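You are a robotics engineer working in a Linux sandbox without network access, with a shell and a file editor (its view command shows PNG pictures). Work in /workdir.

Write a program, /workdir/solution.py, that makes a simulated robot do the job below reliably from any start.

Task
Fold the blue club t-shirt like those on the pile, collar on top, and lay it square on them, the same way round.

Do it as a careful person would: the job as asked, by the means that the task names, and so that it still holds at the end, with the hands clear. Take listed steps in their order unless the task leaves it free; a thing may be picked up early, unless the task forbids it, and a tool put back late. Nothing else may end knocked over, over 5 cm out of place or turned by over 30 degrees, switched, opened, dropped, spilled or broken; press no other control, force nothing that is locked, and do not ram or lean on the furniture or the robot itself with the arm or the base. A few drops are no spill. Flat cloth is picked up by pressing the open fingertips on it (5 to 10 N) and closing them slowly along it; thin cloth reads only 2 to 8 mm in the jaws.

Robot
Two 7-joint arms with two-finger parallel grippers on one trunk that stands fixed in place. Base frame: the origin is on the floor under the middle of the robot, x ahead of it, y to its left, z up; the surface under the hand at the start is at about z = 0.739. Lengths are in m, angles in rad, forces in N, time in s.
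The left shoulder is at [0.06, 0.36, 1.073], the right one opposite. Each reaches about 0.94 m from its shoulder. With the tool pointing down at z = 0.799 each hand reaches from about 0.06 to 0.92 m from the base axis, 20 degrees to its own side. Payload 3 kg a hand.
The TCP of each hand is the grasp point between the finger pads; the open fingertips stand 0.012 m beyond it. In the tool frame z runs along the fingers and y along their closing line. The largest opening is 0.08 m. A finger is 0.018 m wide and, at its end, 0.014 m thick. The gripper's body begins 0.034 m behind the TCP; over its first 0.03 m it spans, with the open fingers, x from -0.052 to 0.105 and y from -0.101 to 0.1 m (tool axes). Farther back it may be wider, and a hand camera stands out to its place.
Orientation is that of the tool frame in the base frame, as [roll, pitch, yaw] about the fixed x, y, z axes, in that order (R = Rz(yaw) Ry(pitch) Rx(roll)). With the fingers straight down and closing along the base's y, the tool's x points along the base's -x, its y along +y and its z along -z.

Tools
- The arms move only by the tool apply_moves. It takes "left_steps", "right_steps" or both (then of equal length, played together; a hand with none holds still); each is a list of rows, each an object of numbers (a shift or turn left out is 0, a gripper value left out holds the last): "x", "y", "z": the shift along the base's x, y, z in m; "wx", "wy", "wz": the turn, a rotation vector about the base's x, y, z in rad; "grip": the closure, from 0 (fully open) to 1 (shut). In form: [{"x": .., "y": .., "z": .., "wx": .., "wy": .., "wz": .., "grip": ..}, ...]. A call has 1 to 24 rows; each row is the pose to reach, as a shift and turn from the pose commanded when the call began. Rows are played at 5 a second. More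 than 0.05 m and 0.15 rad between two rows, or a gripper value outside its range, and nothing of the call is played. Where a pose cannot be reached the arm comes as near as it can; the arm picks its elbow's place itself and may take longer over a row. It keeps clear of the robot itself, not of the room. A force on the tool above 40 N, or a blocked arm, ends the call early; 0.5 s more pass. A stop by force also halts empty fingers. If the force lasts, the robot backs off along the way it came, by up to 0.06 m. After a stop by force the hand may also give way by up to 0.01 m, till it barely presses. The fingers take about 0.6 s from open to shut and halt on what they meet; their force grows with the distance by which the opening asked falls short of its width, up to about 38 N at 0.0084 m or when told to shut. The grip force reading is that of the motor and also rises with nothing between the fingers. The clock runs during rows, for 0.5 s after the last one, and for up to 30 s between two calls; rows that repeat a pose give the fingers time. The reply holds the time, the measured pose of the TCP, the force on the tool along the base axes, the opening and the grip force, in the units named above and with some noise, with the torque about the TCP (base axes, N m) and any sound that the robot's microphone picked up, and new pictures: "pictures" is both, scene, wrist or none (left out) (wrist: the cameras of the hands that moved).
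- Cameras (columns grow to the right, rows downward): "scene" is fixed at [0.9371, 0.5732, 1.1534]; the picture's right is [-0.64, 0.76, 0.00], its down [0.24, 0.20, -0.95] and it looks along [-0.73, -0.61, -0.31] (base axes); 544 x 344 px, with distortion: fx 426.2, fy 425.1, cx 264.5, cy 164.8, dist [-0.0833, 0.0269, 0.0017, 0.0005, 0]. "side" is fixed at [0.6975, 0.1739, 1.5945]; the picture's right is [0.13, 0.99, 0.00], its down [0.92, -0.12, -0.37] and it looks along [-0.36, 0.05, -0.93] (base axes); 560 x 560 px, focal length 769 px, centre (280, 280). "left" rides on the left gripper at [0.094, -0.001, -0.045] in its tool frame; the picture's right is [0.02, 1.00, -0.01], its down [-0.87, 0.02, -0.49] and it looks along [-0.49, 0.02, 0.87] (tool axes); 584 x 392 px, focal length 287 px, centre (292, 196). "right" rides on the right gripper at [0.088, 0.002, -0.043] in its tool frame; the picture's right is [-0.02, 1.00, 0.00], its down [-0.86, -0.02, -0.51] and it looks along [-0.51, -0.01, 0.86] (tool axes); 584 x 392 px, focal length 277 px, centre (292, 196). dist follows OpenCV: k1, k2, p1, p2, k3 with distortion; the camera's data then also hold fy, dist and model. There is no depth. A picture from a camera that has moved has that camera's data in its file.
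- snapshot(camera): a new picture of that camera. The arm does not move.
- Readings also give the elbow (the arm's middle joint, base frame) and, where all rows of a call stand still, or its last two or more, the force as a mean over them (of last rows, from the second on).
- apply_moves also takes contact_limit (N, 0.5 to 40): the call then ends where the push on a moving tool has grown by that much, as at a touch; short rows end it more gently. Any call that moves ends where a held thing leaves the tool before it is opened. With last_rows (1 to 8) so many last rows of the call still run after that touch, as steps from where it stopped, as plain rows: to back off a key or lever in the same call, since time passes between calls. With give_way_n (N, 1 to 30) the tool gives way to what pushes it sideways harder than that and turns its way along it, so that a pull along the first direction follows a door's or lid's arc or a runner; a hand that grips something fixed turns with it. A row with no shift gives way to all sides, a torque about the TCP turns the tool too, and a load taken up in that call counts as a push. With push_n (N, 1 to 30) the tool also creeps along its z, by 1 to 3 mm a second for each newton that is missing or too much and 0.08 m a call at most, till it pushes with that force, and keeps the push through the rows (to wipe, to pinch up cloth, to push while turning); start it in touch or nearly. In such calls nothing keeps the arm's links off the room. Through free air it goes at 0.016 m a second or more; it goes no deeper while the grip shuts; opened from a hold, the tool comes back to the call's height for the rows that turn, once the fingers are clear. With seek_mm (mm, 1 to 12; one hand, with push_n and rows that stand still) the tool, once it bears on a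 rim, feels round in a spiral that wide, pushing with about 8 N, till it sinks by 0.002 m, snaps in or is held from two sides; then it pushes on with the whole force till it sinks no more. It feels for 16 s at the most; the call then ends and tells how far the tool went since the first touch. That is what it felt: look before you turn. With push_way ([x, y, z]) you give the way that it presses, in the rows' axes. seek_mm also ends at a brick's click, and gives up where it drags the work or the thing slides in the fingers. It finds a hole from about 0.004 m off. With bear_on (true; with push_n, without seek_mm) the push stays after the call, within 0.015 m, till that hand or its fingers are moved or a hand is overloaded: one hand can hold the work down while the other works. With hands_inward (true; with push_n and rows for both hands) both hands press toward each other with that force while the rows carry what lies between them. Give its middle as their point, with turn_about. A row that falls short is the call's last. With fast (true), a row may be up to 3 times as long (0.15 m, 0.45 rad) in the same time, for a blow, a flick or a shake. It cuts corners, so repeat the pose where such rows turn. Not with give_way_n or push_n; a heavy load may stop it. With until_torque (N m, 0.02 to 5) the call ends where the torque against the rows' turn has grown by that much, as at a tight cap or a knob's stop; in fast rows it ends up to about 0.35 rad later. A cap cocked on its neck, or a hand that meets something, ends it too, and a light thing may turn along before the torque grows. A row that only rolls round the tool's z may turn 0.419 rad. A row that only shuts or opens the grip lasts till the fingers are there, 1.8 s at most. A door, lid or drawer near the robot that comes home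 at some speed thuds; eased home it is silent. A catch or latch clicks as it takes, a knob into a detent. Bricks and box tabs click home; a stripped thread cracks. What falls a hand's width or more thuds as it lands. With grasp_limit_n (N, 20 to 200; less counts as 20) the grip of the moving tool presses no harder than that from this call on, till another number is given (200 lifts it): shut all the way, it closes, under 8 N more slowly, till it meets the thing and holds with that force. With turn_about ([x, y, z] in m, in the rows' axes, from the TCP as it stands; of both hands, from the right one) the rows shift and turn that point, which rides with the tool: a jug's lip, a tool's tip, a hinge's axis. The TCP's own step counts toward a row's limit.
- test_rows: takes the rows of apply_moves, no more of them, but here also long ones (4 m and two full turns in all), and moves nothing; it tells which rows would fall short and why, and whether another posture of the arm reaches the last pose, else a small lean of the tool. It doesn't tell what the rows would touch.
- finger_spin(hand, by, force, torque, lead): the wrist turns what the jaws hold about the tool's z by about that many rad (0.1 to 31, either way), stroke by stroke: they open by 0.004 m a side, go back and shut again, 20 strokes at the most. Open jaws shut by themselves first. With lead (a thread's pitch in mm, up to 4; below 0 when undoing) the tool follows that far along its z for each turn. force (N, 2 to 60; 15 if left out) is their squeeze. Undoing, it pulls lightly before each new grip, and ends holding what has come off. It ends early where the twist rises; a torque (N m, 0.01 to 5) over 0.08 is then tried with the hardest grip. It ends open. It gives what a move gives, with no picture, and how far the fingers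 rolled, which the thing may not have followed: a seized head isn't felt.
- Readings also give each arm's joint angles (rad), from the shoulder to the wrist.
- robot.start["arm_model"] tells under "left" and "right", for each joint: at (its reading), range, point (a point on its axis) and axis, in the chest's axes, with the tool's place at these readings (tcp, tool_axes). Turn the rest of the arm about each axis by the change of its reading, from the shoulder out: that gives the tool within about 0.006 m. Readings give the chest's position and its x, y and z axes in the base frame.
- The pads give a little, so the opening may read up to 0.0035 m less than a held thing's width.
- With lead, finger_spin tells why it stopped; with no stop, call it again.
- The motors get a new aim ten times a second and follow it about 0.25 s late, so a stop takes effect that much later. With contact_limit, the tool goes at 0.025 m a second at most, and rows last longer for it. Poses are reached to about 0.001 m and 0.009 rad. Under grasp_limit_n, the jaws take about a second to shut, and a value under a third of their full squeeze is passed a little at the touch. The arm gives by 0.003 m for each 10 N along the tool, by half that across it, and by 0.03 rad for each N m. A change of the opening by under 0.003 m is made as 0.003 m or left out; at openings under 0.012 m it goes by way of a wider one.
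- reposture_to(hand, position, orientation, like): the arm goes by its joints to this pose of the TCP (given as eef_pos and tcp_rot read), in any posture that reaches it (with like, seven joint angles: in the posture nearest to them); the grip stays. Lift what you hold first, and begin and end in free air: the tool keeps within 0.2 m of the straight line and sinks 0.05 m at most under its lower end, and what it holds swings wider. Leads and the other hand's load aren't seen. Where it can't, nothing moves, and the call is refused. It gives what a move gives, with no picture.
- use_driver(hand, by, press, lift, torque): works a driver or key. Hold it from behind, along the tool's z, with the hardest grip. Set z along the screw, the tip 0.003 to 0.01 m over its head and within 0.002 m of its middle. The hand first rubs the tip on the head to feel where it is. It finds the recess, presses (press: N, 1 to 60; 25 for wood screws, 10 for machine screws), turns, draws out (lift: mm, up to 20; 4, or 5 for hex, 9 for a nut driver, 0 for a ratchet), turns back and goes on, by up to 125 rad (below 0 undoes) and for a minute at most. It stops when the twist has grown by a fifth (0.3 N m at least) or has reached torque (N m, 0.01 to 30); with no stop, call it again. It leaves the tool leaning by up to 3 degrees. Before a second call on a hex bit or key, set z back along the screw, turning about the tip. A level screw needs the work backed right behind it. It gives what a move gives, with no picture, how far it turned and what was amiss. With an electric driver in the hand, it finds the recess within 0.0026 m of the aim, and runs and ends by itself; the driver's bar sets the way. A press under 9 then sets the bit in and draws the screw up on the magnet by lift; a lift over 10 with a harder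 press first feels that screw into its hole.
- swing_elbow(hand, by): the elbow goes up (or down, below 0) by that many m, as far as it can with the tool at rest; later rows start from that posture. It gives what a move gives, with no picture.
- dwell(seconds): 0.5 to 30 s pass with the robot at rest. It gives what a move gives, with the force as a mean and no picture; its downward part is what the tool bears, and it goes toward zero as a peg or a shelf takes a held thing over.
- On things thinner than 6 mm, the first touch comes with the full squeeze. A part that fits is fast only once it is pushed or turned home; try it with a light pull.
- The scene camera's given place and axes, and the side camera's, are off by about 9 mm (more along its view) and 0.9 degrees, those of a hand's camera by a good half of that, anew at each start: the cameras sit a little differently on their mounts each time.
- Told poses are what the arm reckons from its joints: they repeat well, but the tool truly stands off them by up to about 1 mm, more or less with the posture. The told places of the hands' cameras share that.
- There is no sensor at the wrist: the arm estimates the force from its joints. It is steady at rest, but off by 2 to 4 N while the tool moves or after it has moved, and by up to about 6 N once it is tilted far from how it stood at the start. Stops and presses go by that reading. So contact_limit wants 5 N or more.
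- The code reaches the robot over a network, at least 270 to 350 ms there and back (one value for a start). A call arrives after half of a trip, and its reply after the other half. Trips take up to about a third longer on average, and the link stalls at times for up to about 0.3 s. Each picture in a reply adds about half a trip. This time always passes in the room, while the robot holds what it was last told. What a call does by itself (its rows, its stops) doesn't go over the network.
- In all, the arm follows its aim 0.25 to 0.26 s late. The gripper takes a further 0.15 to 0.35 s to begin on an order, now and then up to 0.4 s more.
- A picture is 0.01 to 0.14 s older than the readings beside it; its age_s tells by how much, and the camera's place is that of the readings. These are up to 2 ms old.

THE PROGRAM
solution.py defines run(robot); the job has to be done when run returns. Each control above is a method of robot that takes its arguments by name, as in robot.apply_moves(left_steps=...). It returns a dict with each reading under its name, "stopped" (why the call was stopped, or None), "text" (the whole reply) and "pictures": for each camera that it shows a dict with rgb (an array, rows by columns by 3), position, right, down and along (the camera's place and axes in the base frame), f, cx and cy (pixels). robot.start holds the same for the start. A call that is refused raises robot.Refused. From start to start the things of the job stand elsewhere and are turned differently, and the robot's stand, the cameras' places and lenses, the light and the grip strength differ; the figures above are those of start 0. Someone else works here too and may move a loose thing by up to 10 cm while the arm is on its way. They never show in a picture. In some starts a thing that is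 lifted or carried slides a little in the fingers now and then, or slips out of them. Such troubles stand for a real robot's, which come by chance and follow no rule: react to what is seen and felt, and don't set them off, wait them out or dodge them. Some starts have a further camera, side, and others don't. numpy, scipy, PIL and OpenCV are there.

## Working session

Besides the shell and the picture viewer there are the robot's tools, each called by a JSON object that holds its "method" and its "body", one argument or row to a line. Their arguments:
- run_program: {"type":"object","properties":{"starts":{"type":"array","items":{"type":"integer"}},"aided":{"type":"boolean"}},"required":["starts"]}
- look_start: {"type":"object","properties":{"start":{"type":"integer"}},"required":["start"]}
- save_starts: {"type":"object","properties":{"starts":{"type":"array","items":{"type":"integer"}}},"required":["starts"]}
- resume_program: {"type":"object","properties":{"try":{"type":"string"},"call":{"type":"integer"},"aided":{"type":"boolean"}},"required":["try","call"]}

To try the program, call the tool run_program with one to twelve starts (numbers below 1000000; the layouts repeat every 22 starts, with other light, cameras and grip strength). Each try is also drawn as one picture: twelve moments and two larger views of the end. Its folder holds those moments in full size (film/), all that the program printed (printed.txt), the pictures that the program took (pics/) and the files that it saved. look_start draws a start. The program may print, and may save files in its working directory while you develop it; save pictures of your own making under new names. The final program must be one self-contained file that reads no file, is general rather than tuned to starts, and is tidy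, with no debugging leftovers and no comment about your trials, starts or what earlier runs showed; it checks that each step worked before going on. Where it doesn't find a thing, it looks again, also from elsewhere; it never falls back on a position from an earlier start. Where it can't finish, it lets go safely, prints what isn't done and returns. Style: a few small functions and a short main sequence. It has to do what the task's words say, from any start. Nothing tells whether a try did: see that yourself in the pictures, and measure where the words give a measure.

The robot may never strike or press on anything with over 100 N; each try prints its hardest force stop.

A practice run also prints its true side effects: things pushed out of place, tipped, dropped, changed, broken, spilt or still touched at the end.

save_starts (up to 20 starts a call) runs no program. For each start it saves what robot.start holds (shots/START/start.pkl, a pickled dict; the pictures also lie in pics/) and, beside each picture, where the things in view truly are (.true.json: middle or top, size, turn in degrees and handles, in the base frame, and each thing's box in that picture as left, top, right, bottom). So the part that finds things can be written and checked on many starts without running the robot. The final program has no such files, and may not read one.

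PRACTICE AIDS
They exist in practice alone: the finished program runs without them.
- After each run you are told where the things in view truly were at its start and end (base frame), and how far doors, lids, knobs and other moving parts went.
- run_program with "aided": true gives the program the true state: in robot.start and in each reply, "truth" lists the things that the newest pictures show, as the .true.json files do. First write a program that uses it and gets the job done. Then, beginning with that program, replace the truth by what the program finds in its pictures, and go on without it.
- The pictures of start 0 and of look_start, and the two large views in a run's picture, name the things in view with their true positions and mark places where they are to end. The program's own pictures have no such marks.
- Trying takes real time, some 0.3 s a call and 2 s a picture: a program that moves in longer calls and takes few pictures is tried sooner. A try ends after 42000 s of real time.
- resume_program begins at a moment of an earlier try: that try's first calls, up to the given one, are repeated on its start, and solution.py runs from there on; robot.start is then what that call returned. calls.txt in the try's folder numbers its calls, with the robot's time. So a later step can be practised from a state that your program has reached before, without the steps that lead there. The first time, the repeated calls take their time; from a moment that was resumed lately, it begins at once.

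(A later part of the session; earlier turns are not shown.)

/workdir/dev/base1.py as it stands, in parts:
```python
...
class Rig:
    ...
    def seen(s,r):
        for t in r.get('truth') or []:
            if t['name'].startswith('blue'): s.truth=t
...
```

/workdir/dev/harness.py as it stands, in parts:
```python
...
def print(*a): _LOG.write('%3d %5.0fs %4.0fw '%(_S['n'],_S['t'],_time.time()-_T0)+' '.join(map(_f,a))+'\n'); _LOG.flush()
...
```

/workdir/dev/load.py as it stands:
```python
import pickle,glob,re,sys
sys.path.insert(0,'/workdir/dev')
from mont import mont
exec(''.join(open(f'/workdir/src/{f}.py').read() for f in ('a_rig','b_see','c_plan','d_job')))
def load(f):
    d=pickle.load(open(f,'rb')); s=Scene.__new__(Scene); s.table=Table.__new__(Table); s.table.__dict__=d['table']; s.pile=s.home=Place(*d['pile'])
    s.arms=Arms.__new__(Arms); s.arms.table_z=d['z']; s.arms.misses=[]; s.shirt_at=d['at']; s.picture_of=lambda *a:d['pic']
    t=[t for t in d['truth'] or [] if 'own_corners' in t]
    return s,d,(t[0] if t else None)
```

```bash
cd /workdir; python3 - <<'E'
import pickle,numpy as np
D=pickle.load(open('dev/dist.pkl','rb')); L=pickle.load(open('dev/layouts.pkl','rb')); seen=[v[1] for v in L.values()]; U={}
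for k,v in D.items():
    if not any(abs(v[1][0]-s[0])<0.02 and abs(v[1][1]-s[1])<0.1 for s in seen): U[k]=v; seen.append(v[1])
w=0.735+0.678j
U[56]=(dict(way=w,near=.296,far=1.0,right=-1.254,left=.065),(1.129-.27j,.37+.929j),.745); U[73]=(dict(way=w,near=.3045,far=1.01,right=-1.251,left=.07),(1.026-.24j,.469+.883j),.742)
for k in (5,34): U[k]=L[k]
pickle.dump(U,open('dev/new.pkl','wb')); print({k:np.round(v[1][0],2).item() for k,v in U.items()})
E
python3 dev/t3.py dev/new.pkl | tee /tmp/t3.txt
```

```text
{1009: (0.53-0.67j), 1010: (0.45-0.37j), 1011: (0.71-0.51j), 1016: (0.51-0.38j), 1020: (0.64-0.31j), 1022: (0.82-0.5j), 1023: (0.52-0.31j), 1027: (0.72-0.4j), 1036: (0.74+0.36j), 1042: (0.86-0.37j), 1046: (0.62-0.68j), 1053: (0.91-0.11j), 1055: (0.67-0.57j), 56: (1.13-0.27j), 73: (1.03-0.24j), 5: (0.85+0.35j), 34: (0.83-0.39j)}
1009 r0 near 0.35 | E0.47 pin  4.1 str 20.2 p2 lay 17.2 gap 0.040 0.15 back 2 0.9 R0.69 ov-0.01 | E0.47 pin  3.2 str 20.2 p2 lay 14.7 gap 0.033 0.17 back 2 2.3 R0.69 ov-0.01
1010 r0 near 0.35 | E0.31 pin  1.4 str  9.4 p2 lay  2.1 gap 0.041 0.25 back 2 2.3 R0.78 ov-0.00 | E0.47 pin  3.9 str 11.2 p2 lay  2.1 gap 0.045 0.24 back 2 0.7 R0.77 ov0.01
1011 r0 near 0.33 | E0.47 pin  2.7 str 10.6 p1 lay  3.0 gap 0.044 0.21 back 1 1.0 R0.72 ov-0.02 | E0.47 pin  3.2 str 10.6 p1 lay  2.8 gap 0.047 0.21 back 1 1.1 R0.72 ov-0.01
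1016 r1 near 0.39 | E0.47 pin  5.4 str 12.3 p2 lay  4.1 gap 0.079 0.26 back 2 2.1 R0.79 ov-0.01 | E0.47 pin  4.3 str 11.1 p2 lay  8.5 gap 0.057 0.27 back 2 2.8 R0.76 ov0.01
1020 r1 near 0.33 | E0.47 pin  2.7 str  8.7 p1 lay  1.7 gap 0.047 0.22 back 2 0.9 R0.74 ov-0.02 | E0.47 pin  4.9 str  6.4 p1 lay  1.0 gap 0.054 0.23 back 2 5.6 R0.76 ov-0.02
1022 r0 near 0.44 | E0.31 pin  3.0 str 17.9 p1 lay  2.3 gap 0.035 0.18 back 1 0.6 R0.80 ov0.01 | E0.37 pin  2.2 str 17.9 p1 lay  2.8 gap 0.051 0.18 back 1 0.2 R0.79 ov0.02
1023 r1 near 0.37 | E0.47 pin  5.4 str 10.9 p2 lay  3.4 gap 0.032 0.21 back 2 0.7 R0.75 ov-0.00 | E0.47 pin  4.2 str  9.4 p2 lay  3.9 gap 0.053 0.24 back 2 0.8 R0.75 ov0.01
1027 r1 near 0.38 | E0.47 pin  5.4 str 11.8 p1 lay  2.5 gap 0.055 0.19 back 2 1.7 R0.76 ov0.01 | E0.47 pin  3.4 str 11.8 p1 lay  2.1 gap 0.059 0.18 back 2 1.9 R0.77 ov0.01
1036 r1 near 0.32 | E0.47 pin  2.4 str  9.3 p1 lay  4.3 gap 0.054 0.17 back 2 1.6 R0.77 ov-0.01 | E0.47 pin  4.9 str  7.2 p1 lay  2.4 gap 0.054 0.17 back 1 3.8 R0.77 ov-0.01
1042 r0 near 0.54 | E0.31 pin 15.8 str 51.0 p3 lay  7.4 gap 0.024 0.18 back 2 3.5 R0.82 ov0.07 | E0.31 pin  3.3 str 49.5 p2 lay 10.2 gap 0.031 0.16 back 2 3.5 R0.84 ov0.07
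1046 r0 near 0.30 | E0.47 pin  2.4 str 27.8 p3 lay 10.4 gap 0.052 0.11 back 2 2.8 R0.58 ov0.01 | E0.47 pin 11.4 str 20.0 p4 lay 12.2 gap 0.030 0.16 back 2 3.8 R0.63 ov-0.01
1053 r0 near 0.47 | E0.31 pin  3.5 str 12.1 p0 lay 2228.6 gap 1.000 0.23 back 0 0.0 R0.77 ov0.02 | E0.31 pin  2.8 str 12.1 p0 lay 2228.6 gap 1.000 0.25 back 0 0.0 R0.78 ov0.01
1055 r0 near 0.28 | E0.47 pin  2.1 str 10.8 p2 lay  8.8 gap 0.031 0.16 back 1 1.3 R0.66 ov-0.04 | E0.47 pin  4.9 str 10.8 p2 lay  6.6 gap 0.065 0.20 back 1 0.7 R0.68 ov-0.05
56 r0 near 0.40 | E0.31 pin  1.2 str 17.7 p0 lay 21101.6 gap 1.000 0.51 back 0 0.0 R0.75 ov-0.01 | E0.47 pin  2.0 str 17.7 p0 lay 21101.6 gap 1.000 0.50 back 0 0.0 R0.78 ov-0.03
73 r0 near 0.41 | E0.31 pin  2.0 str 12.9 p0 lay 9068.3 gap 1.000 0.38 back 0 0.0 R0.77 ov-0.02 | E0.47 pin  4.2 str 15.0 p0 lay 9068.3 gap 1.000 0.41 back 0 0.0 R0.76 ov-0.01
 5 r0 near 0.34 | E0.47 pin  2.7 str 11.0 p4 lay  2.0 gap 0.039 0.24 back 2 0.7 R0.75 ov-0.02 | E0.47 pin  4.9 str  9.1 p3 lay  2.9 gap 0.045 0.17 back 2 0.2 R0.75 ov-0.02
34 r0 near 0.50 | E0.37 pin 16.4 str 28.4 p1 lay 46.1 gap 0.017 0.15 back 1 1.4 R0.80 ov0.03 | E0.31 pin  4.7 str 28.4 p2 lay 31.7 gap 0.021 0.15 back 1 1.8 R0.80 ov0.03
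```

View /workdir/v/m.png

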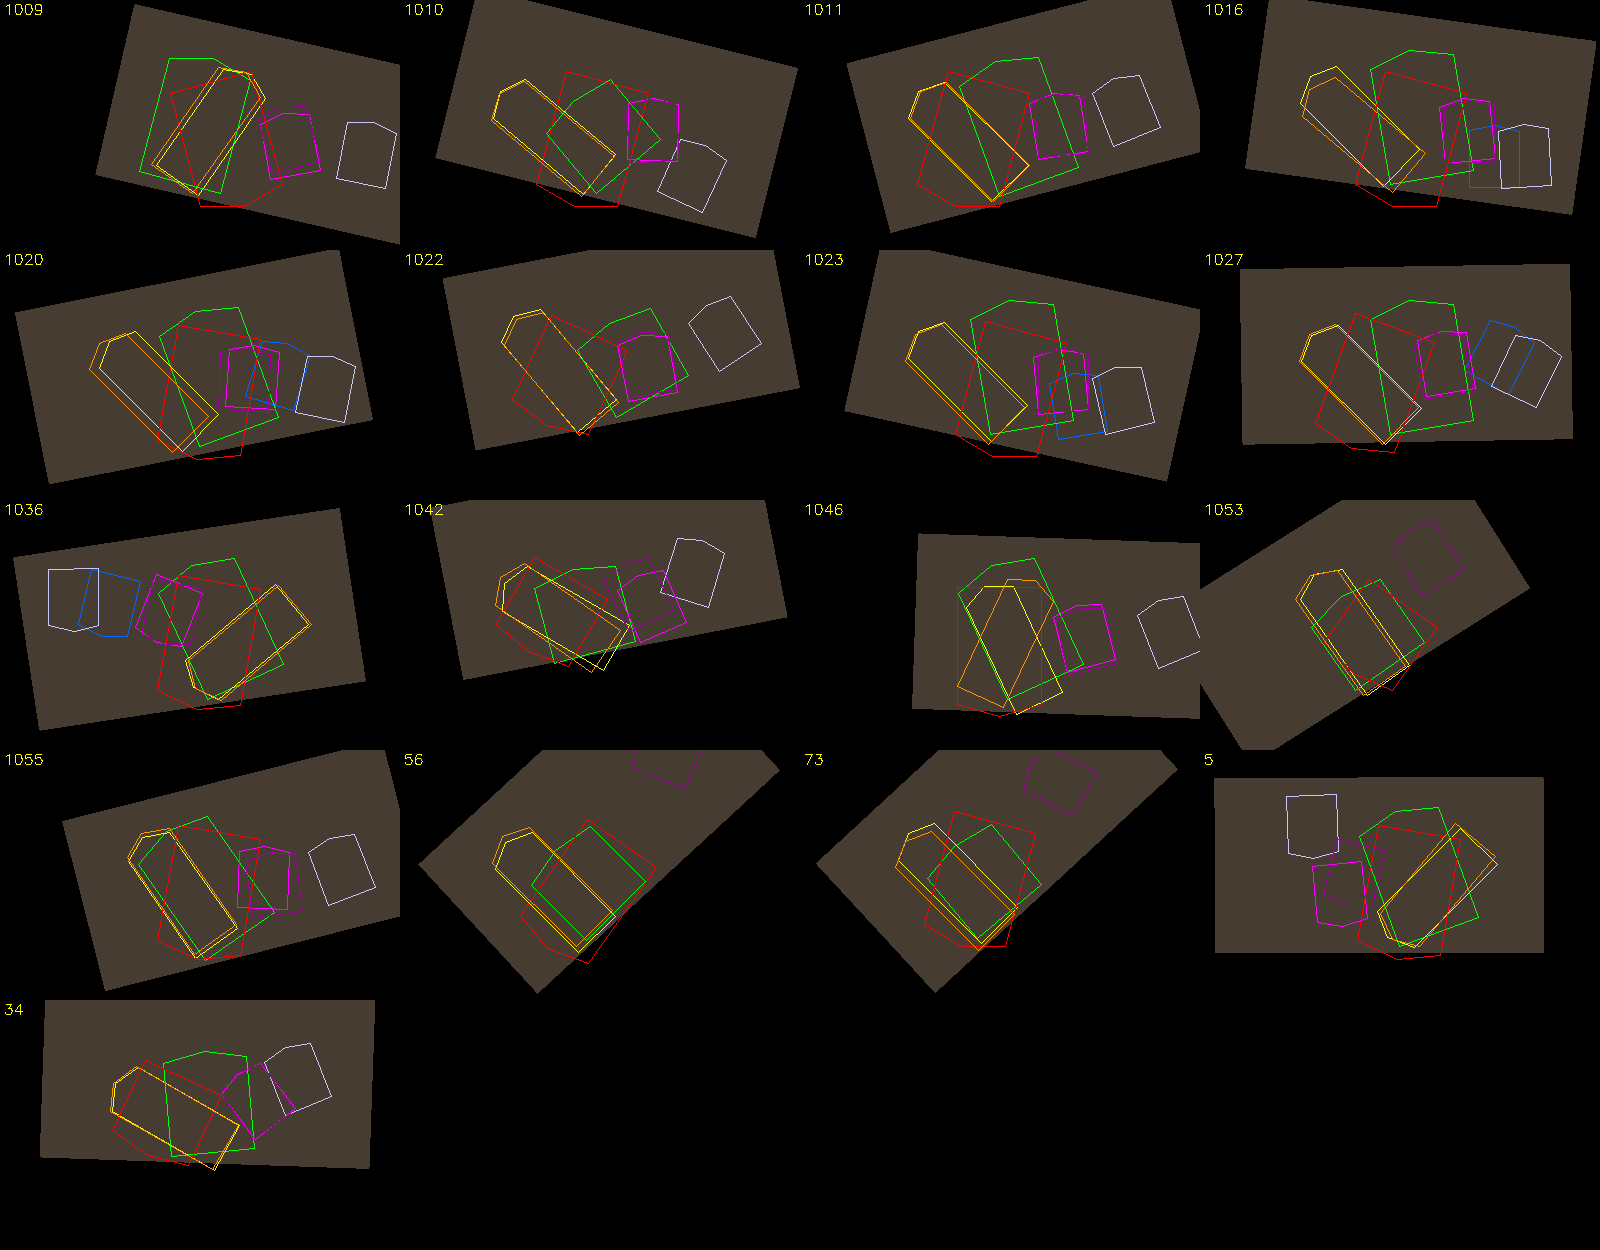

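```bash
cd /workdir; wc -l src/*.py solution.py; cmp solution.py /tmp/final_a.py && echo same; cat src/d_job.py
```

```text
   408 src/a_rig.py
   281 src/b_see.py
   241 src/c_plan.py
   385 src/d_job.py
  1315 solution.py
  2630 total
same


# ---------------------------------------------------------------- looking

SURVEY = ((0.46, 0.28, 0.62, 0.0, 0.4), (0.56, 0.2, 0.38, 1.3, 0.1), (0.66, 0.25, 0.62, 3.0, 0.55))


class Scene:
    """The table, the pile and the shirt, as the hands' cameras show them."""

    def __init__(self, arms):
        self.arms = arms
        shots = [(hand, arms.robot.start['pictures'][hand]) for hand in HANDS]
        self.camera_tilt = {hand: np.arccos(arms.rotation(hand).inv().apply(picture['along'])[2])
                            for hand, picture in shots}
        arms.park()
        for x, y, height, yaw, pitch in SURVEY:
            arms.travel({hand: pose(hand, x + 1j * y * SIDE[hand], height, -yaw * SIDE[hand], pitch)
                         for hand in HANDS}, 0.08)
            shots += [(hand, self.snapshot(hand)) for hand in HANDS]
        self.errors, table_z = calibrate(shots)
        wide = [corrected(picture, self.errors[hand]) for hand, picture in shots[2:4] + shots[6:]]
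        self.map_table(wide, table_z)
        self.map_table(wide, self.touch_table())
        self.pile = self.home = self.find_pile([GRID[part].mean() for part in blobs(self.cloth, 0.01)], wide)
        loose = self.cloth & (outside(GRID, self.pile) > 0.06)
        self.shirt_at = GRID[loose].mean() if loose.any() else self.table.spots()[0]

    def snapshot(self, hand):
        return self.arms.robot.snapshot(camera=hand)['pictures'][hand]

    def map_table(self, pictures, table_z):
        self.arms.set_table(table_z)
        views = [top_view(picture, table_z) for picture in pictures]
        self.table = Table(views)
        self.cloth = np.any([self.table.cloth_in(view) for view in views], 0)

    def touch_table(self):
        """The table's height, felt at a bare place."""
        room, bare = Room(self.table), covers(distance_from(self.cloth), SPOTS)
        costs = {hand: room.grasp(hand, SPOTS) + room.near_idle(hand, SPOTS) + over(0.16 - bare, 0.02)
                 + over(0.1 - self.table.from_edges(SPOTS), 0.02) + over(0.6 - abs(SPOTS - SHOULDER[hand]), 0.1)
                 for hand in HANDS}
        hand = min(HANDS, key=lambda h: costs[h].min())
        at = SPOTS[costs[hand].argmin()]
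        above = pose(hand, at, CLEAR_HEIGHT, easy_yaw(hand, at))
        self.arms.park()
        self.arms.travel({hand: above}, 0.04)
        self.arms.move({hand: [above._replace(height=0.03)]}, 0.1)
        self.arms.press([hand], 20)
        return self.arms.position(hand)[2] - FINGERTIP

    def picture_of(self, at, height):
        """A picture from straight above a place, or as nearly so as an arm reaches."""
        hand = min(HANDS, key=lambda h: abs(at - SHOULDER[h]))
        out = at - SHOULDER[hand]
        radius = np.clip(abs(out) - 0.055, 0.36, 0.7)
        pitch = self.camera_tilt[hand] + np.arctan2(abs(out) - 0.055 - radius, height + 0.085)
        eye = pose(hand, SHOULDER[hand] + radius * unit(out), height, np.angle(-out), pitch)
        self.arms.park()
        self.arms.travel({hand: eye}, 0.08)
        return corrected(self.snapshot(hand), self.errors[hand])

    def find_pile(self, guesses, pictures=()):
        """The pile's place, from a picture taken right above it."""
        def found(picture):
            return find_pile(picture, self.table, self.arms.table_z)

        hints = sorted(map(found, pictures), key=lambda hint: -hint[0])
        for at in [pile.at for _, pile in hints[:1] if pile] + guesses + self.table.spots():
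            share, pile = found(self.picture_of(at, 0.4))
            if pile and abs(pile.at - at) > 0.1:
                share, pile = found(self.picture_of(pile.at, 0.4))
            if share > 0.55:
                return pile
        raise Trouble('the pile was not found')

    def follow_pile(self):
        """Look at the pile again. Where somebody else has put it is where it belongs now."""
        share, pile = find_pile(self.picture_of(self.pile.at, 0.4), self.table, self.arms.table_z)
        if share > 0.7:
            if abs(pile.at - self.pile.at) > 0.03:
                self.home = Place(self.home.at + pile.at - self.pile.at, self.home.way * pile.way / self.pile.way)
            self.pile = pile

    def stacked_neatly(self, slack):
        return lies_square(self.picture_of(self.pile.at, 0.5), self.table, self.arms.table_z, self.pile, slack)

    def find_shirt(self):
        """The shirt, or None if it is nowhere beside the pile."""
        for at in [self.shirt_at] + self.table.spots():
            for last in (False, True):
                picture = self.picture_of(at, 0.58)
                view = top_view(picture, self.arms.table_z + 0.008)
                off_pile = np.minimum(outside(GRID, self.pile), outside(
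                    parallax(picture, GRID, self.arms.table_z, self.arms.table_z + PILE_HEIGHT), self.pile))
                parts = blobs(morph(self.table.cloth_in(view) & (off_pile > 0.015), cv2.MORPH_OPEN, 0.01), 0.01)
                if not parts:
                    break
                at = self.shirt_at = GRID[parts[0]].mean()
                if last or not np.isnan(view[morph(parts[0], cv2.MORPH_DILATE, 0.08)]).any():
                    return Shirt(view, parts[0])
        return None

    def astray(self, pile):
        return over(abs(pile.at - self.home.at), 0.01) + over(abs(pile.way - self.home.way), 0.12)

    def room(self):
        return Room(self.table, self.pile)


# ---------------------------------------------------------------- handling

def push_pile(scene, goal_cost, shirt=None):
    """Slide the pile nearer to a goal with two fingertips; False if no push would help."""
    arms = scene.arms
    from_shirt = distance_from(shirt.mask) if shirt else np.ones(GRID.shape)
    for hand, poses, after in plan_pushes(scene.table, scene.pile, goal_cost, from_shirt, not shirt):
        before, *pushing, behind = poses
        above = before._replace(height=CLEAR_HEIGHT)
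        arms.park()
        if arms.can({hand: [above, before, *pushing]}):
            arms.travel({hand: above}, 0.08)
            arms.move({hand: [before._replace(height=0.075)]}, 0.15)
            arms.move({hand: [before]}, 0.05, contact_limit=10)
            try:
                arms.move({hand: pushing}, 0.1, contact_limit=20)
                scene.pile = after
                arms.move({hand: [behind]}, 0.1)
            finally:
                scene.pile = scene.find_pile([after.at])
            return True
    return False


def make_room(scene, shirt):
    """Slide the pile aside if it stands where the shirt has to be spread, and give the shirt as then seen."""
    def cost(pile):
        aside = np.sign(scene.home.at.imag) * pile.at.imag
        return over(0.51 - aside, 0.06) + over(0.55 - pile.at.real, 0.08) + scene.astray(pile) / 1000

    for _ in range(3):
        if abs(scene.pile.at - 0.68) > 0.42 or not push_pile(scene, cost, shirt):
            break
        shirt = shirt and (scene.find_shirt() or shirt)
    return shirt


def draw_out(scene, hand):
    """Let the shirt hang from one hand, lay it down lengthwise and tell where it was let go."""
    end, back = plan_trail(scene.room(), hand, scene.arms.pose[hand].at, 0.56)
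    stations = [(scene.arms.pose[hand].at, 0.4), (end + 0.56 * back, 0.64), (end + 0.53 * back, 0.55), (end, 0.035)]
    scene.shirt_at = end + 0.26 * back
    poses = [pose(hand, at, height, easy_yaw(hand, at)) for at, height in stations]
    scene.arms.move({hand: poses[:2]}, 0.3, 3)
    scene.arms.move({hand: poses[2:]}, 0.28, 2)
    scene.arms.let_go([hand], 0)
    return [end]


def pick_corner(scene, shirt, let_go):
    """Take the shirt by a sharp corner, far from where it was last held; tell by which hand."""
    worth = sum(8 * abs(shirt.ring - at) for at in let_go if len(let_go) == 1) - shirt.angle
    costs = {hand: 0.3 * scene.room().grasp(hand, shirt.grips) + Room.near_idle(hand, shirt.grips) - worth
             + sum(3 * (abs(shirt.grips - at) < 0.02) for at in scene.arms.misses) for hand in HANDS}
    hand = min(HANDS, key=lambda h: costs[h].min() + 0.3 * abs(shirt.grips[costs[h].argmin()] - SHOULDER[h]))
    at = shirt.grips[costs[hand].argmin()]
    scene.arms.park()
    scene.arms.pinch({hand: scene.arms.pinch_pose(hand, at, easy_yaw(hand, at), 0.0)}, 0.05)
    return hand


def pick_off_pile(scene):
    """Take a shirt that lies badly on the pile by a shoulder; tell by which hand."""
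    hand = min(HANDS, key=lambda h: abs(abs(scene.pile.at - SHOULDER[h]) - 0.58))
    at = scene.pile.at + scene.pile.way * (0.06 + 0.055j) * 1j ** len(scene.arms.misses)
    low = scene.arms.pinch_pose(hand, at, easy_yaw(hand, at), 0.0)
    scene.arms.park()
    scene.arms.pinch({hand: low._replace(height=low.height + PILE_HEIGHT + 0.01)}, 0.04)
    return hand


def corner_pairs(scene, shirt, let_go, draws):
    """Pairs of corners to spread the shirt by, best first: the hem's, or others that open it further."""
    def cost(pair):
        grips = shirt.grips[list(pair)]
        armpit = 1 - covers(shirt.mask, np.linspace(*grips)).mean()
        return min(shirt.hem_misfit(pair), 6) + 4 * armpit + min(0.1 * scene.room().either_grasps(*grips), 0.8)

    def double_area(three):
        a, b, c = shirt.ring[list(three)]
        return abs(((b - a) * (c - a).conjugate()).imag)

    pairs = [pair for pair in shirt.pairs() if shirt.hem_misfit(pair) < (4 if shirt.area > 0.095 else 2)]
    if len(let_go) < 2:
        enough = 0.5 if 0 < draws < 5 else 0.42
        pairs += sorted((pair for pair in shirt.pairs() if shirt.apart(pair) > enough), key=shirt.apart)[-1:]
    elif len(shirt.corners) > 2:
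        three = max(itertools.combinations(shirt.corners, 3), key=double_area)
        pairs += [pair for pair in itertools.combinations(three, 2) if double_area(three) > 0.11
                  and abs(shirt.ring[list(pair), None] - let_go).min(1).max() > 0.13]
    return sorted(pairs, key=cost)


def side_fold_plans(scene):
    return {(hand, side): plan_side_folds(scene.room(), scene.home, hand, side) for hand in HANDS for side in (1, -1)}


def spread(scene, shirt, pair):
    """Hang the shirt by two corners and lay it flat; tell where it was let go, if it could be reached."""
    room, grips = scene.room(), shirt.grips[list(pair)]
    left, right = min((grips, grips[::-1]), key=lambda g: room.grasps(*g))
    hold, senses, strips = Hold(scene.arms, left, right, -0.12), (1, -1), None
    if shirt.hem_misfit(pair) < 4:
        as_it_lies = np.sign(((left - right) / (shirt.middle - hold.middle)).imag)
        senses, strips = (as_it_lies if shirt.face_up else -as_it_lies,), side_fold_plans(scene)
    lay, span = hold.first_possible(plan_lays(room, hold.span, senses, strips)), hold.span
    if not lay:
        return []
    hold.take(0.04)
    hold.go(hold.lifting(lay), 0.3, 3)
    hold.tauten(SHIRT_WIDTH - 0.026 if strips and shirt.area > 0.095 else 0.55, 0.05)
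    if hold.span > span + 0.04:
        lay = hold.first_possible(plan_lays(room, hold.span, (1, -1))) or lay
        hold.go(hold.lifting(lay), 0.3, 3)
    scene.shirt_at = lay.at + 0.17 * lay.back
    hold.lay_down(lay, 0.2)
    return [lay.at + side * lay.line * hold.span / 2 for side in (1, -1)]


def fold_sides(scene, shirt, hem):
    """Fold both sides of the spread shirt under; False if the hands cannot take it where it lies."""
    options = []
    for (hand, side), lays in side_fold_plans(scene).items():
        fold = 1j * side * SIDE_PINCH
        grips = shirt.logo.at + shirt.logo.way * (0.063 + fold), hem.at + hem.way * (0.028 + fold)
        options.append((scene.room().side_grasps(hand, *grips) + lays[0][0], grips[::SIDE[hand]], lays))
    for _, grips, lays in sorted(options, key=lambda option: option[0])[:2]:
        hold = Hold(scene.arms, *grips, 0.0)
        lay = hold.first_possible(lay for _, lay in lays)
        if lay:
            hold.take(0.034)
            hold.go(hold.lifting(lay), 0.22, 3)
            hold.tauten(LOGO_FROM_HEM + 0.056, 0.015)
            scene.shirt_at = lay.at + 0.1 * lay.back
            hold.go(hold.laying(lay._replace(path=SIDES_OUT)), 0.15, 1)
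            hold.lay_down(lay._replace(path=SIDES_BACK), 0.15)
            return True
    return False


def bring_pile_near(scene, shirt):
    """Slide the pile to where both hands can lay the strip on it."""
    grips = edge_grips(*shirt.strip(), scene.home)

    def awkward(pile):
        return lay_on_cost(scene.table, pile) + sum(Room(scene.table, pile).near_pile(at, 0.13) for at in grips)

    def cost(pile):
        return awkward(pile) + scene.astray(pile) / 300

    for enough in (3, 6, 9, 12):
        if awkward(scene.pile) > enough:
            push_pile(scene, cost, shirt)


def halving_hold(scene, strip, lay):
    """A way for both hands to take the strip side by side, with some room left between the arms."""
    stances = ((-0.08, False), (-0.18, False), (-0.08, True), (-0.33, True))
    for spare, (pitch, in_turn) in itertools.product((0, 0.007, -0.012), stances):
        holds = [Hold(scene.arms, *edge_grips(*strip, scene.home, spare - less), pitch, yaw_play=0.4)
                 for less in (0, 0.007)]
        if all(hold.rolled_in(in_turn).first_possible([lay]) for hold in holds):
            return holds[0]
    return None


def halve_onto_pile(scene, shirt):
    """Take the strip across its middle, so that it hangs doubled, and lay it on the pile; False if out of reach."""
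    bring_pile_near(scene, shirt)
    shirt = scene.find_shirt()
    strip = shirt and shirt.strip()
    lay = lay_on(scene.pile)
    hold = strip and halving_hold(scene, strip, lay)
    if not hold:
        return False
    hold.take(0.07)
    hold.go(hold.lifting(lay), 0.2, 3)
    hold.lay_down(lay, 0.15)
    return True


def put_down(scene):
    """After a step that failed: lay down what a hand still holds, and tell where it was let go."""
    arms = scene.arms
    for hand in filter(arms.holds, HANDS):
        with contextlib.suppress(Trouble):
            arms.move({other(hand): [arms.pose[other(hand)]] * 4}, 0.2, opening=0.05)
            arms.travel({other(hand): rest_pose(other(hand))})
            return draw_out(scene, hand)
        with contextlib.suppress(Trouble):
            arms.park()
            return draw_out(scene, hand)
        at = SPOTS[(scene.room().grasp(hand, SPOTS) + over(0.2 - scene.table.from_edges(SPOTS), 0.05)).argmin()]
        with contextlib.suppress(Trouble):
            arms.move({hand: [pose(hand, at, height, easy_yaw(hand, at)) for height in (0.5, 0.08)]}, 0.15)
        arms.let_go([hand], 0)
    return []


def unfold(scene, shirt, let_go, pairs):
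    """Bring the shirt one step nearer to lying flat; tell where it was let go."""
    for pair in pairs:
        spread_at = spread(scene, shirt, pair)
        if spread_at:
            return spread_at
    return draw_out(scene, pick_corner(scene, shirt, let_go))


def fold_onto_pile(scene, steps):
    """Look at the shirt and do what brings it on, until it lies on the pile; tell at which step that was."""
    let_go, one_handed, two_handed, troubles = [], 0, 0, 0
    for step in steps:
        try:
            scene.follow_pile()
            shirt = scene.find_shirt()
            if not shirt:
                if not troubles:
                    make_room(scene, None)
                let_go = draw_out(scene, pick_off_pile(scene))
                continue
            if shirt.strip() and halve_onto_pile(scene, shirt):
                return step
            shirt = make_room(scene, shirt)
            hem = shirt.open_hem()
            one_handed, two_handed = (one_handed + 1, 0) if len(let_go) == 1 else (0, two_handed + 1)
            if hem and fold_sides(scene, shirt, hem):
                let_go, two_handed = [], 0
            else:
                pairs = corner_pairs(scene, shirt, let_go, one_handed) if two_handed < 8 and troubles < 2 else []
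                let_go = unfold(scene, shirt, let_go, pairs)
            troubles = 0
        except Trouble as trouble:
            let_go, troubles = put_down(scene) or let_go, troubles + 1
            if troubles > 6:
                raise
            print('Trying again:', trouble)
    raise Trouble('it would not lie flat')


def fold_neatly(scene):
    """Fold the shirt onto the pile, and again if it does not lie square. The first folds are judged hardest."""
    steps, step = iter(range(100)), 0
    while step < 60:
        step = fold_onto_pile(scene, steps)
        if scene.stacked_neatly(np.interp(step, [10, 60], [0.024, 0.031])):
            return
    raise Trouble('it does not lie square')


def return_pile(scene):
    """Slide the pile back to where it stood."""
    for enough in range(5, 17):
        try:
            if scene.astray(scene.pile) < enough or not push_pile(scene, scene.astray):
                break
        except Trouble:
            scene.follow_pile()
    if scene.astray(scene.pile) > 16:
        raise Trouble('no push would take it there')


def run(robot):
    arms = Arms(robot)
    try:
        scene = Scene(arms)
        for step, undone in ((fold_neatly, 'The shirt is not neatly on the pile:'),
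                             (return_pile, 'The pile is not back in its place:')):
            try:
                step(scene)
            except Trouble as trouble:
                print(undone, trouble)
        arms.park()
    except Trouble as trouble:
        print('The job is not done:', trouble)
```

```bash
cd /workdir; cat src/c_plan.py
```

```text
# ---------------------------------------------------------------- where to do things

SPOTS = np.add.outer(np.arange(0.3, 0.96, 0.02), 1j * np.arange(-0.5, 0.51, 0.025)).ravel()
HAND_LINES = 1j * np.exp(1j * np.radians(np.arange(-70, 71, 5)))    # from the right hand to the left
PILE_RIM = [0.06 * x + 0.053j * y for x in range(-2, 3) for y in range(-2, 3) if 2 in (abs(x), abs(y))]
PUSH_HEIGHT, PUSH_RUN_UP = 0.017, 0.03
NUDGE = 0.025                           # in a longer push without a let-up the fingertips wedge the pile down
LOADED_PITCH = 0.45                     # keeps the pushing hand's camera over the shirt on the pile

# Held along one side, the shirt is first drawn out over its far sleeve, then laid back over it;
# the near sleeve hangs from the hands and ends underneath.
SIDES_OUT = ((-0.021, 0.389), (-0.001, 0.339), (0.184, 0.204), (0.263, 0.194))
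SIDES_BACK = ((0.188, 0.194), (0.125, 0.144), (0.073, 0.074), (0.04, 0.038), (0.016, 0.022))
HALVING_PATH = tuple((shift, PILE_HEIGHT + height)
                     for shift, height in ((0.233, 0.26), (0.223, 0.22), (0.015, 0.053), (0, 0.038)))


def ranked(cost, at, way, count=8):
    """Indices of the cheapest placements, no two of them alike."""
    cost = cost.copy()
    for _ in range(count):
        k = np.argmin(cost)
        yield k
        cost[(abs(at - at[k]) < 0.07) & (abs(way - way[k]) < 0.2)] = np.inf


def crowding(distance, margin):
    """Cost of coming nearer than a margin; it rises steeply after the first 2 cm."""
    return over(margin - distance, 0.015) + over(margin - 0.02 - distance, 0.003)


class Room:
    """Costs of putting hands and cloth at places, given the table and where the pile stands."""

    def __init__(self, table, *piles):
        self.table, self.piles = table, piles

    def pile_slid_to(self, spot):
        """The room with the pile all along its way to a spot."""
        return Room(self.table, *(Place(at, spot.way) for at in np.linspace(self.piles[0].at, spot.at, 4)[1:]))

    def near_pile(self, at, margin):
        return sum(crowding(outside(at, pile), margin) for pile in self.piles)

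    def hand(self, hand, at, height):
        radius = abs(at - SHOULDER[hand])
        reach = REACH + np.interp(height, [0.02, 0.12, 0.3, 0.62], [0, 0.03, 0.05, 0.01])
        cost = over(radius - reach + 0.11, 0.08) + over(radius - reach, 0.004)
        cost = cost + over(np.interp(height, [0.13, 0.4], [CRAMPED, 0.34]) - radius, 0.02) + over(0.34 - at.real, 0.02)
        cost = cost + over(0.17 - self.table.from_ends(at), 0.005)
        return cost + (height < 0.12) * self.near_pile(at, np.interp(radius, [0.7, 0.8], [0.1, 0.125]))

    def grasp(self, hand, at):
        return self.hand(hand, at, 0.02) + over(0.04 - self.table.from_edges(at), 0.008)

    @staticmethod
    def near_idle(hand, at):
        """Cost of a hand that works alone coming near the one at rest."""
        return over(0.42 - abs(at - rest_pose(other(hand)).at), 0.03)

    @staticmethod
    def crossing(left, right, height):
        """Cost of one arm reaching across the other."""
        skew = abs(np.angle((left - right) / (1j * (left + right))))
        limit = np.interp(abs(left - right), [0.13, 0.21, 0.32], [0.88, 1.0, 1.25 if height > 0.2 else 1.55])
        return over(skew / limit - 0.33, 0.3) + over(skew - limit, 0.04)

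    def hands(self, left, right, height):
        return self.hand('left', left, height) + self.hand('right', right, height) + self.crossing(left, right, height)

    def grasps(self, left, right):
        return self.grasp('left', left) + self.grasp('right', right) + self.crossing(left, right, 0)

    def either_grasps(self, one, two):
        return np.minimum(self.grasps(one, two), self.grasps(two, one))

    def side_grasps(self, collar_hand, shoulder, hem):
        return self.grasps(*(shoulder, hem)[::SIDE[collar_hand]])

    def cloth(self, *points, overhang=0.05):
        return sum(over(0.015 - self.table.from_edges(at), overhang)
                   + over(0.03 - self.table.from_ends(at), 0.015) + self.near_pile(at, 0.04)
                   for at in points)


def plan_trail(room, hand, held_at, length):
    """Where one hand ends, and the way back along the shirt that it has drawn out behind it."""
    end, back = choices(SPOTS, np.exp(1j * np.radians(np.arange(0, 360, 10))))
    tail = end + back * length
    cost = room.hand(hand, end, 0.04) + room.hand(hand, tail, length) + room.either_grasps(end, tail)
    cost += room.cloth(*(end + back * (x + 1j * y) for x in (0.1, 0.3, 0.5) for y in (-0.13, 0, 0.13)), overhang=0.03)
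    cost += room.near_idle(hand, end) + room.near_idle(hand, tail) + room.hand(hand, end + 0.2 * back, 0.23)
    k = np.argmin(cost + over(abs(tail - held_at), 0.7))
    return end[k], back[k]


def flat_path(length, extent):
    """Stations that lay hanging cloth flat; what is longer than `extent` goes into a pleat."""
    return ((extent - 0.03, length + 0.06), (extent - 0.06, length - 0.03), (0.12, length - extent + 0.135),
            (0.115, 0.13), (0.04, 0.05), (0, 0.02))


def plan_lays(room, span, senses, strips=None):
    """Ways to lay flat a shirt that hangs from both hands; given `strips`, it hangs by its hem."""
    length = np.interp(span, [0.36, 0.48, 0.55], [SHIRT_LENGTH, 0.43, 0.36])
    middle, line, sense, extent = choices(SPOTS, HAND_LINES, senses, np.unique(np.minimum([0.31, 0.37, 1], length)))
    back, half = -1j * line * sense, line * span / 2
    tail, swept, pleated = middle + back * (extent - 0.03), middle - 0.035 * back, extent < length
    cost = room.hands(tail + half, tail - half, length) + 10 * pleated
    cost += room.grasps(middle + half, middle - half)
    cost += sum(room.near_pile(middle + 0.06 * back + side * half, 0.1) for side in (1, -1))
    cost += room.cloth(swept + half, swept - half, overhang=0.015)
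    if strips:
        cost += room.cloth(tail, *(tail - 0.1 * back + 0.24 * side * line for side in (1, -1)), overhang=0.09)
        shoulders = tail + np.where(pleated, 0.015, -0.03) * back
        cost += room.cloth(shoulders + 0.1 * line, shoulders, shoulders - 0.1 * line, overhang=0.012)
        cost += np.min([room.side_grasps(hand, tail + back * (1j * side * SIDE_PINCH - 0.04),
                                         middle + back * 1j * side * SIDE_PINCH) + lays[0][0]
                        for (hand, side), lays in strips.items()], 0)
    else:
        for side in (1, -1):
            cost += room.either_grasps(middle + side * half, tail + side * 0.12 * line) / 2
    return [Lay(middle[k], line[k], back[k], flat_path(length, extent[k])) for k in ranked(cost, middle, back)]


def edge_grips(strip, width, pile, spare=0.0):
    """Where the left and the right hand take the strip and its flaps, to lay it the way the pile lies."""
    half = 1j * strip.way * np.sign(pile.way.real) * (width / 2 - 0.027 + spare)
    return strip.at + half, strip.at - half


def lay_on(pile):
    return Lay(pile.at - 0.084 * pile.way, 1j * pile.way * np.sign(pile.way.real), pile.way, HALVING_PATH)


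def lay_on_cost(table, pile):
    """How hard it is for both hands to lay the shirt on a pile that stands there."""
    room, lay, cost = Room(table), lay_on(pile), 0
    for shift, height in (lay.path[0], (-0.05, lay.path[-1][1])):
        middle = lay.at + shift * lay.back
        cost = cost + room.hands(middle + 0.07 * lay.line, middle - 0.07 * lay.line, height)
    return cost


def pile_spots(table, home):
    """For each stretch of the table, the best place to lay the shirt on the pile, with its cost."""
    at, turn = choices(SPOTS, np.linspace(-0.6, 0.6, 7))
    way = home.way * np.exp(1j * turn)
    cost = (lay_on_cost(table, Place(at, way)) + over(0.12 - table.from_edges(at), 0.01)
            + over(abs(at - home.at), 0.2) + over(abs(turn) - 2.5 * abs(at - home.at), 0.15))
    best = [np.where(at.imag == y, cost, np.inf).argmin() for y in np.unique(at.imag)]
    return [(cost[k], Place(at[k], way[k])) for k in best if cost[k] < cost.min() + 30]


def plan_side_folds(room, home, collar_hand, side):
    """Lays that fold both sides under, with their costs. The shirt is held along its given side."""
    middle, line = choices(SPOTS, HAND_LINES)
    way = line * SIDE[collar_hand]
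    back, half = -1j * side * way, line * 0.2
    held = middle - back * STRIP_WIDTH / 2
    cost = room.hands(held - 0.03 * back + half, held - 0.03 * back - half, 0.02)
    for shift, height in (SIDES_OUT[0], SIDES_OUT[-1]):
        cost += room.hands(held + shift * back + half, held + shift * back - half, height) / 2
    rim = np.array([middle + way * (x + 1j * y) for x in (-0.24, -0.1, 0.1, 0.24) for y in (-0.1, 0.1)])
    grips = np.array(edge_grips(Place(middle, way), STRIP_WIDTH, home))
    cost += room.cloth(*rim, overhang=0.018) + 2 * room.grasps(*grips)
    cost += sum(over(abs(at - SHOULDER[hand]) - 0.77, 0.02) for hand, at in zip(HANDS, grips))
    rest = cost < np.sort(cost)[3000]
    cost[~rest] = np.inf
    cost[rest] += np.min([own + room.pile_slid_to(spot).near_pile(rim[:, rest], 0.05).sum(0)
                          + Room(room.table, spot).near_pile(grips[:, rest], 0.14).sum(0)
                          for own, spot in pile_spots(room.table, home)], 0)
    return [(cost[k], Lay(held[k], line[k], back[k], SIDES_OUT + SIDES_BACK)) for k in ranked(cost, middle, line)]


class Pushes:
    """Every way for two fingertips to slide the pile along an arc, with its effort and where it ends."""

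    face, length, bend = choices(1j ** np.arange(4), np.arange(0.01, 0.5, 0.01), np.linspace(-3.5, 3.5, 29))
    gap = np.where(abs(face.real) > 0.5, PILE_LENGTH, PILE_WIDTH) / 2 + 0.014

    def __init__(self, table, pile, from_shirt, loaded):
        self.table, self.pile, self.loaded = table, pile, loaded
        self.there, back = dict.fromkeys(HANDS, 0), dict.fromkeys(HANDS, 0)
        effort = over(self.length, 0.3) + over(abs(self.bend), 5)
        for share in (0, 0.33, 0.67, 1):
            place, heading = self.moved(share)
            fingers = place.at - heading * self.gap
            effort += over(0.1 - table.from_edges(place.at), 0.01) + over(0.17 - table.from_ends(place.at), 0.01)
            for rim in PILE_RIM:
                margin = 0.04 if share == 1 else min(0.04, covers(from_shirt, pile.at + pile.way * rim))
                effort += crowding(covers(from_shirt, place.at + place.way * rim), margin)
            for finger in (-0.05j, 0.05j):
                effort += 3 * crowding(covers(from_shirt, fingers - heading * (PUSH_RUN_UP + finger)), 0.035)
            for hand in HANDS:
                self.there[hand] += self.strain(hand, fingers, heading, loaded)
                back[hand] += 0 if loaded else self.strain(hand, 2 * place.at - fingers, -heading, True)
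        self.effort, self.ends = effort + np.minimum(*self.there.values()) + np.minimum(*back.values()), place

    def moved(self, share):
        """The pile's places and headings after that share of the pushes."""
        turn, heading = share * self.length * self.bend, self.pile.way * self.face
        shift = heading * np.exp(0.5j * turn) * share * self.length * np.sinc(turn / (2 * np.pi))
        return Place(self.pile.at + shift, self.pile.way * np.exp(1j * turn)), heading * np.exp(1j * turn)

    def strain(self, hand, at, heading, loaded):
        flat, pitch = at - SHOULDER[hand], LOADED_PITCH * loaded
        arm = np.stack([flat.real, flat.imag, np.full(at.shape, -0.32)], -1)
        lean = heading * np.sin(pitch)
        need = stretch(arm, np.stack([lean.real, lean.imag, np.full(at.shape, -np.cos(pitch))], -1))
        return (over(need - 0.69, 0.03) + over(need - 0.72, 0.002) + crowding(need, 0.29)
                + loaded * over(abs(wrap(np.angle(-heading) - easy_yaw(hand, at))) - 2.65, 0.05)
                + over(0.02 - self.table.from_ends(at), 0.005)
                + over(0.36 - abs(at - 0.2 * lean - SHOULDER[other(hand)]), 0.02))

    def end(self, k):
        return Place(self.ends.at[k], self.ends.way[k])

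    def poses(self, k):
        """The hand for one of the pushes, and its poses from the run-up until it has drawn back."""
        hand = min(HANDS, key=lambda h: self.there[h][k])
        track = [(place.at[k] - heading[k] * (self.gap[k] + let_up), heading[k])
                 for place, heading in map(self.moved, np.linspace(0, 1, int(self.length[k] / NUDGE) + 2))
                 for let_up in (0, NUDGE / 3)]
        first, last = ((at - PUSH_RUN_UP * heading, heading) for at, heading in (track[0], track[-2]))
        twist = max(abs(wrap(np.angle(-heading) - easy_yaw(hand, at))) for at, heading in track)
        camera = 1 if self.loaded or twist < 2.6 else -1
        return hand, [pose(hand, at, PUSH_HEIGHT, np.angle(-camera * heading), LOADED_PITCH * self.loaded)
                      for at, heading in (first, *track, last)]


def plan_pushes(table, pile, goal_cost, from_shirt, loaded):
    """First pushes of the best ways to a goal in one push or two: hand, poses and the pile's new place."""
    first = Pushes(table, pile, from_shirt, loaded)
    cost = first.effort + goal_cost(first.ends)
    for k in ranked(first.effort + 0.3 * np.sqrt(cost), *first.ends, 40):
        second = Pushes(table, first.end(k), from_shirt, loaded)
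        cost[k] = min(cost[k], first.effort[k] + 2 + 1.25 * (second.effort + goal_cost(second.ends)).min())
    return [(*first.poses(k), first.end(k)) for k in ranked(cost, *first.ends, 5) if cost[k] < 0.9 * goal_cost(pile)]
```

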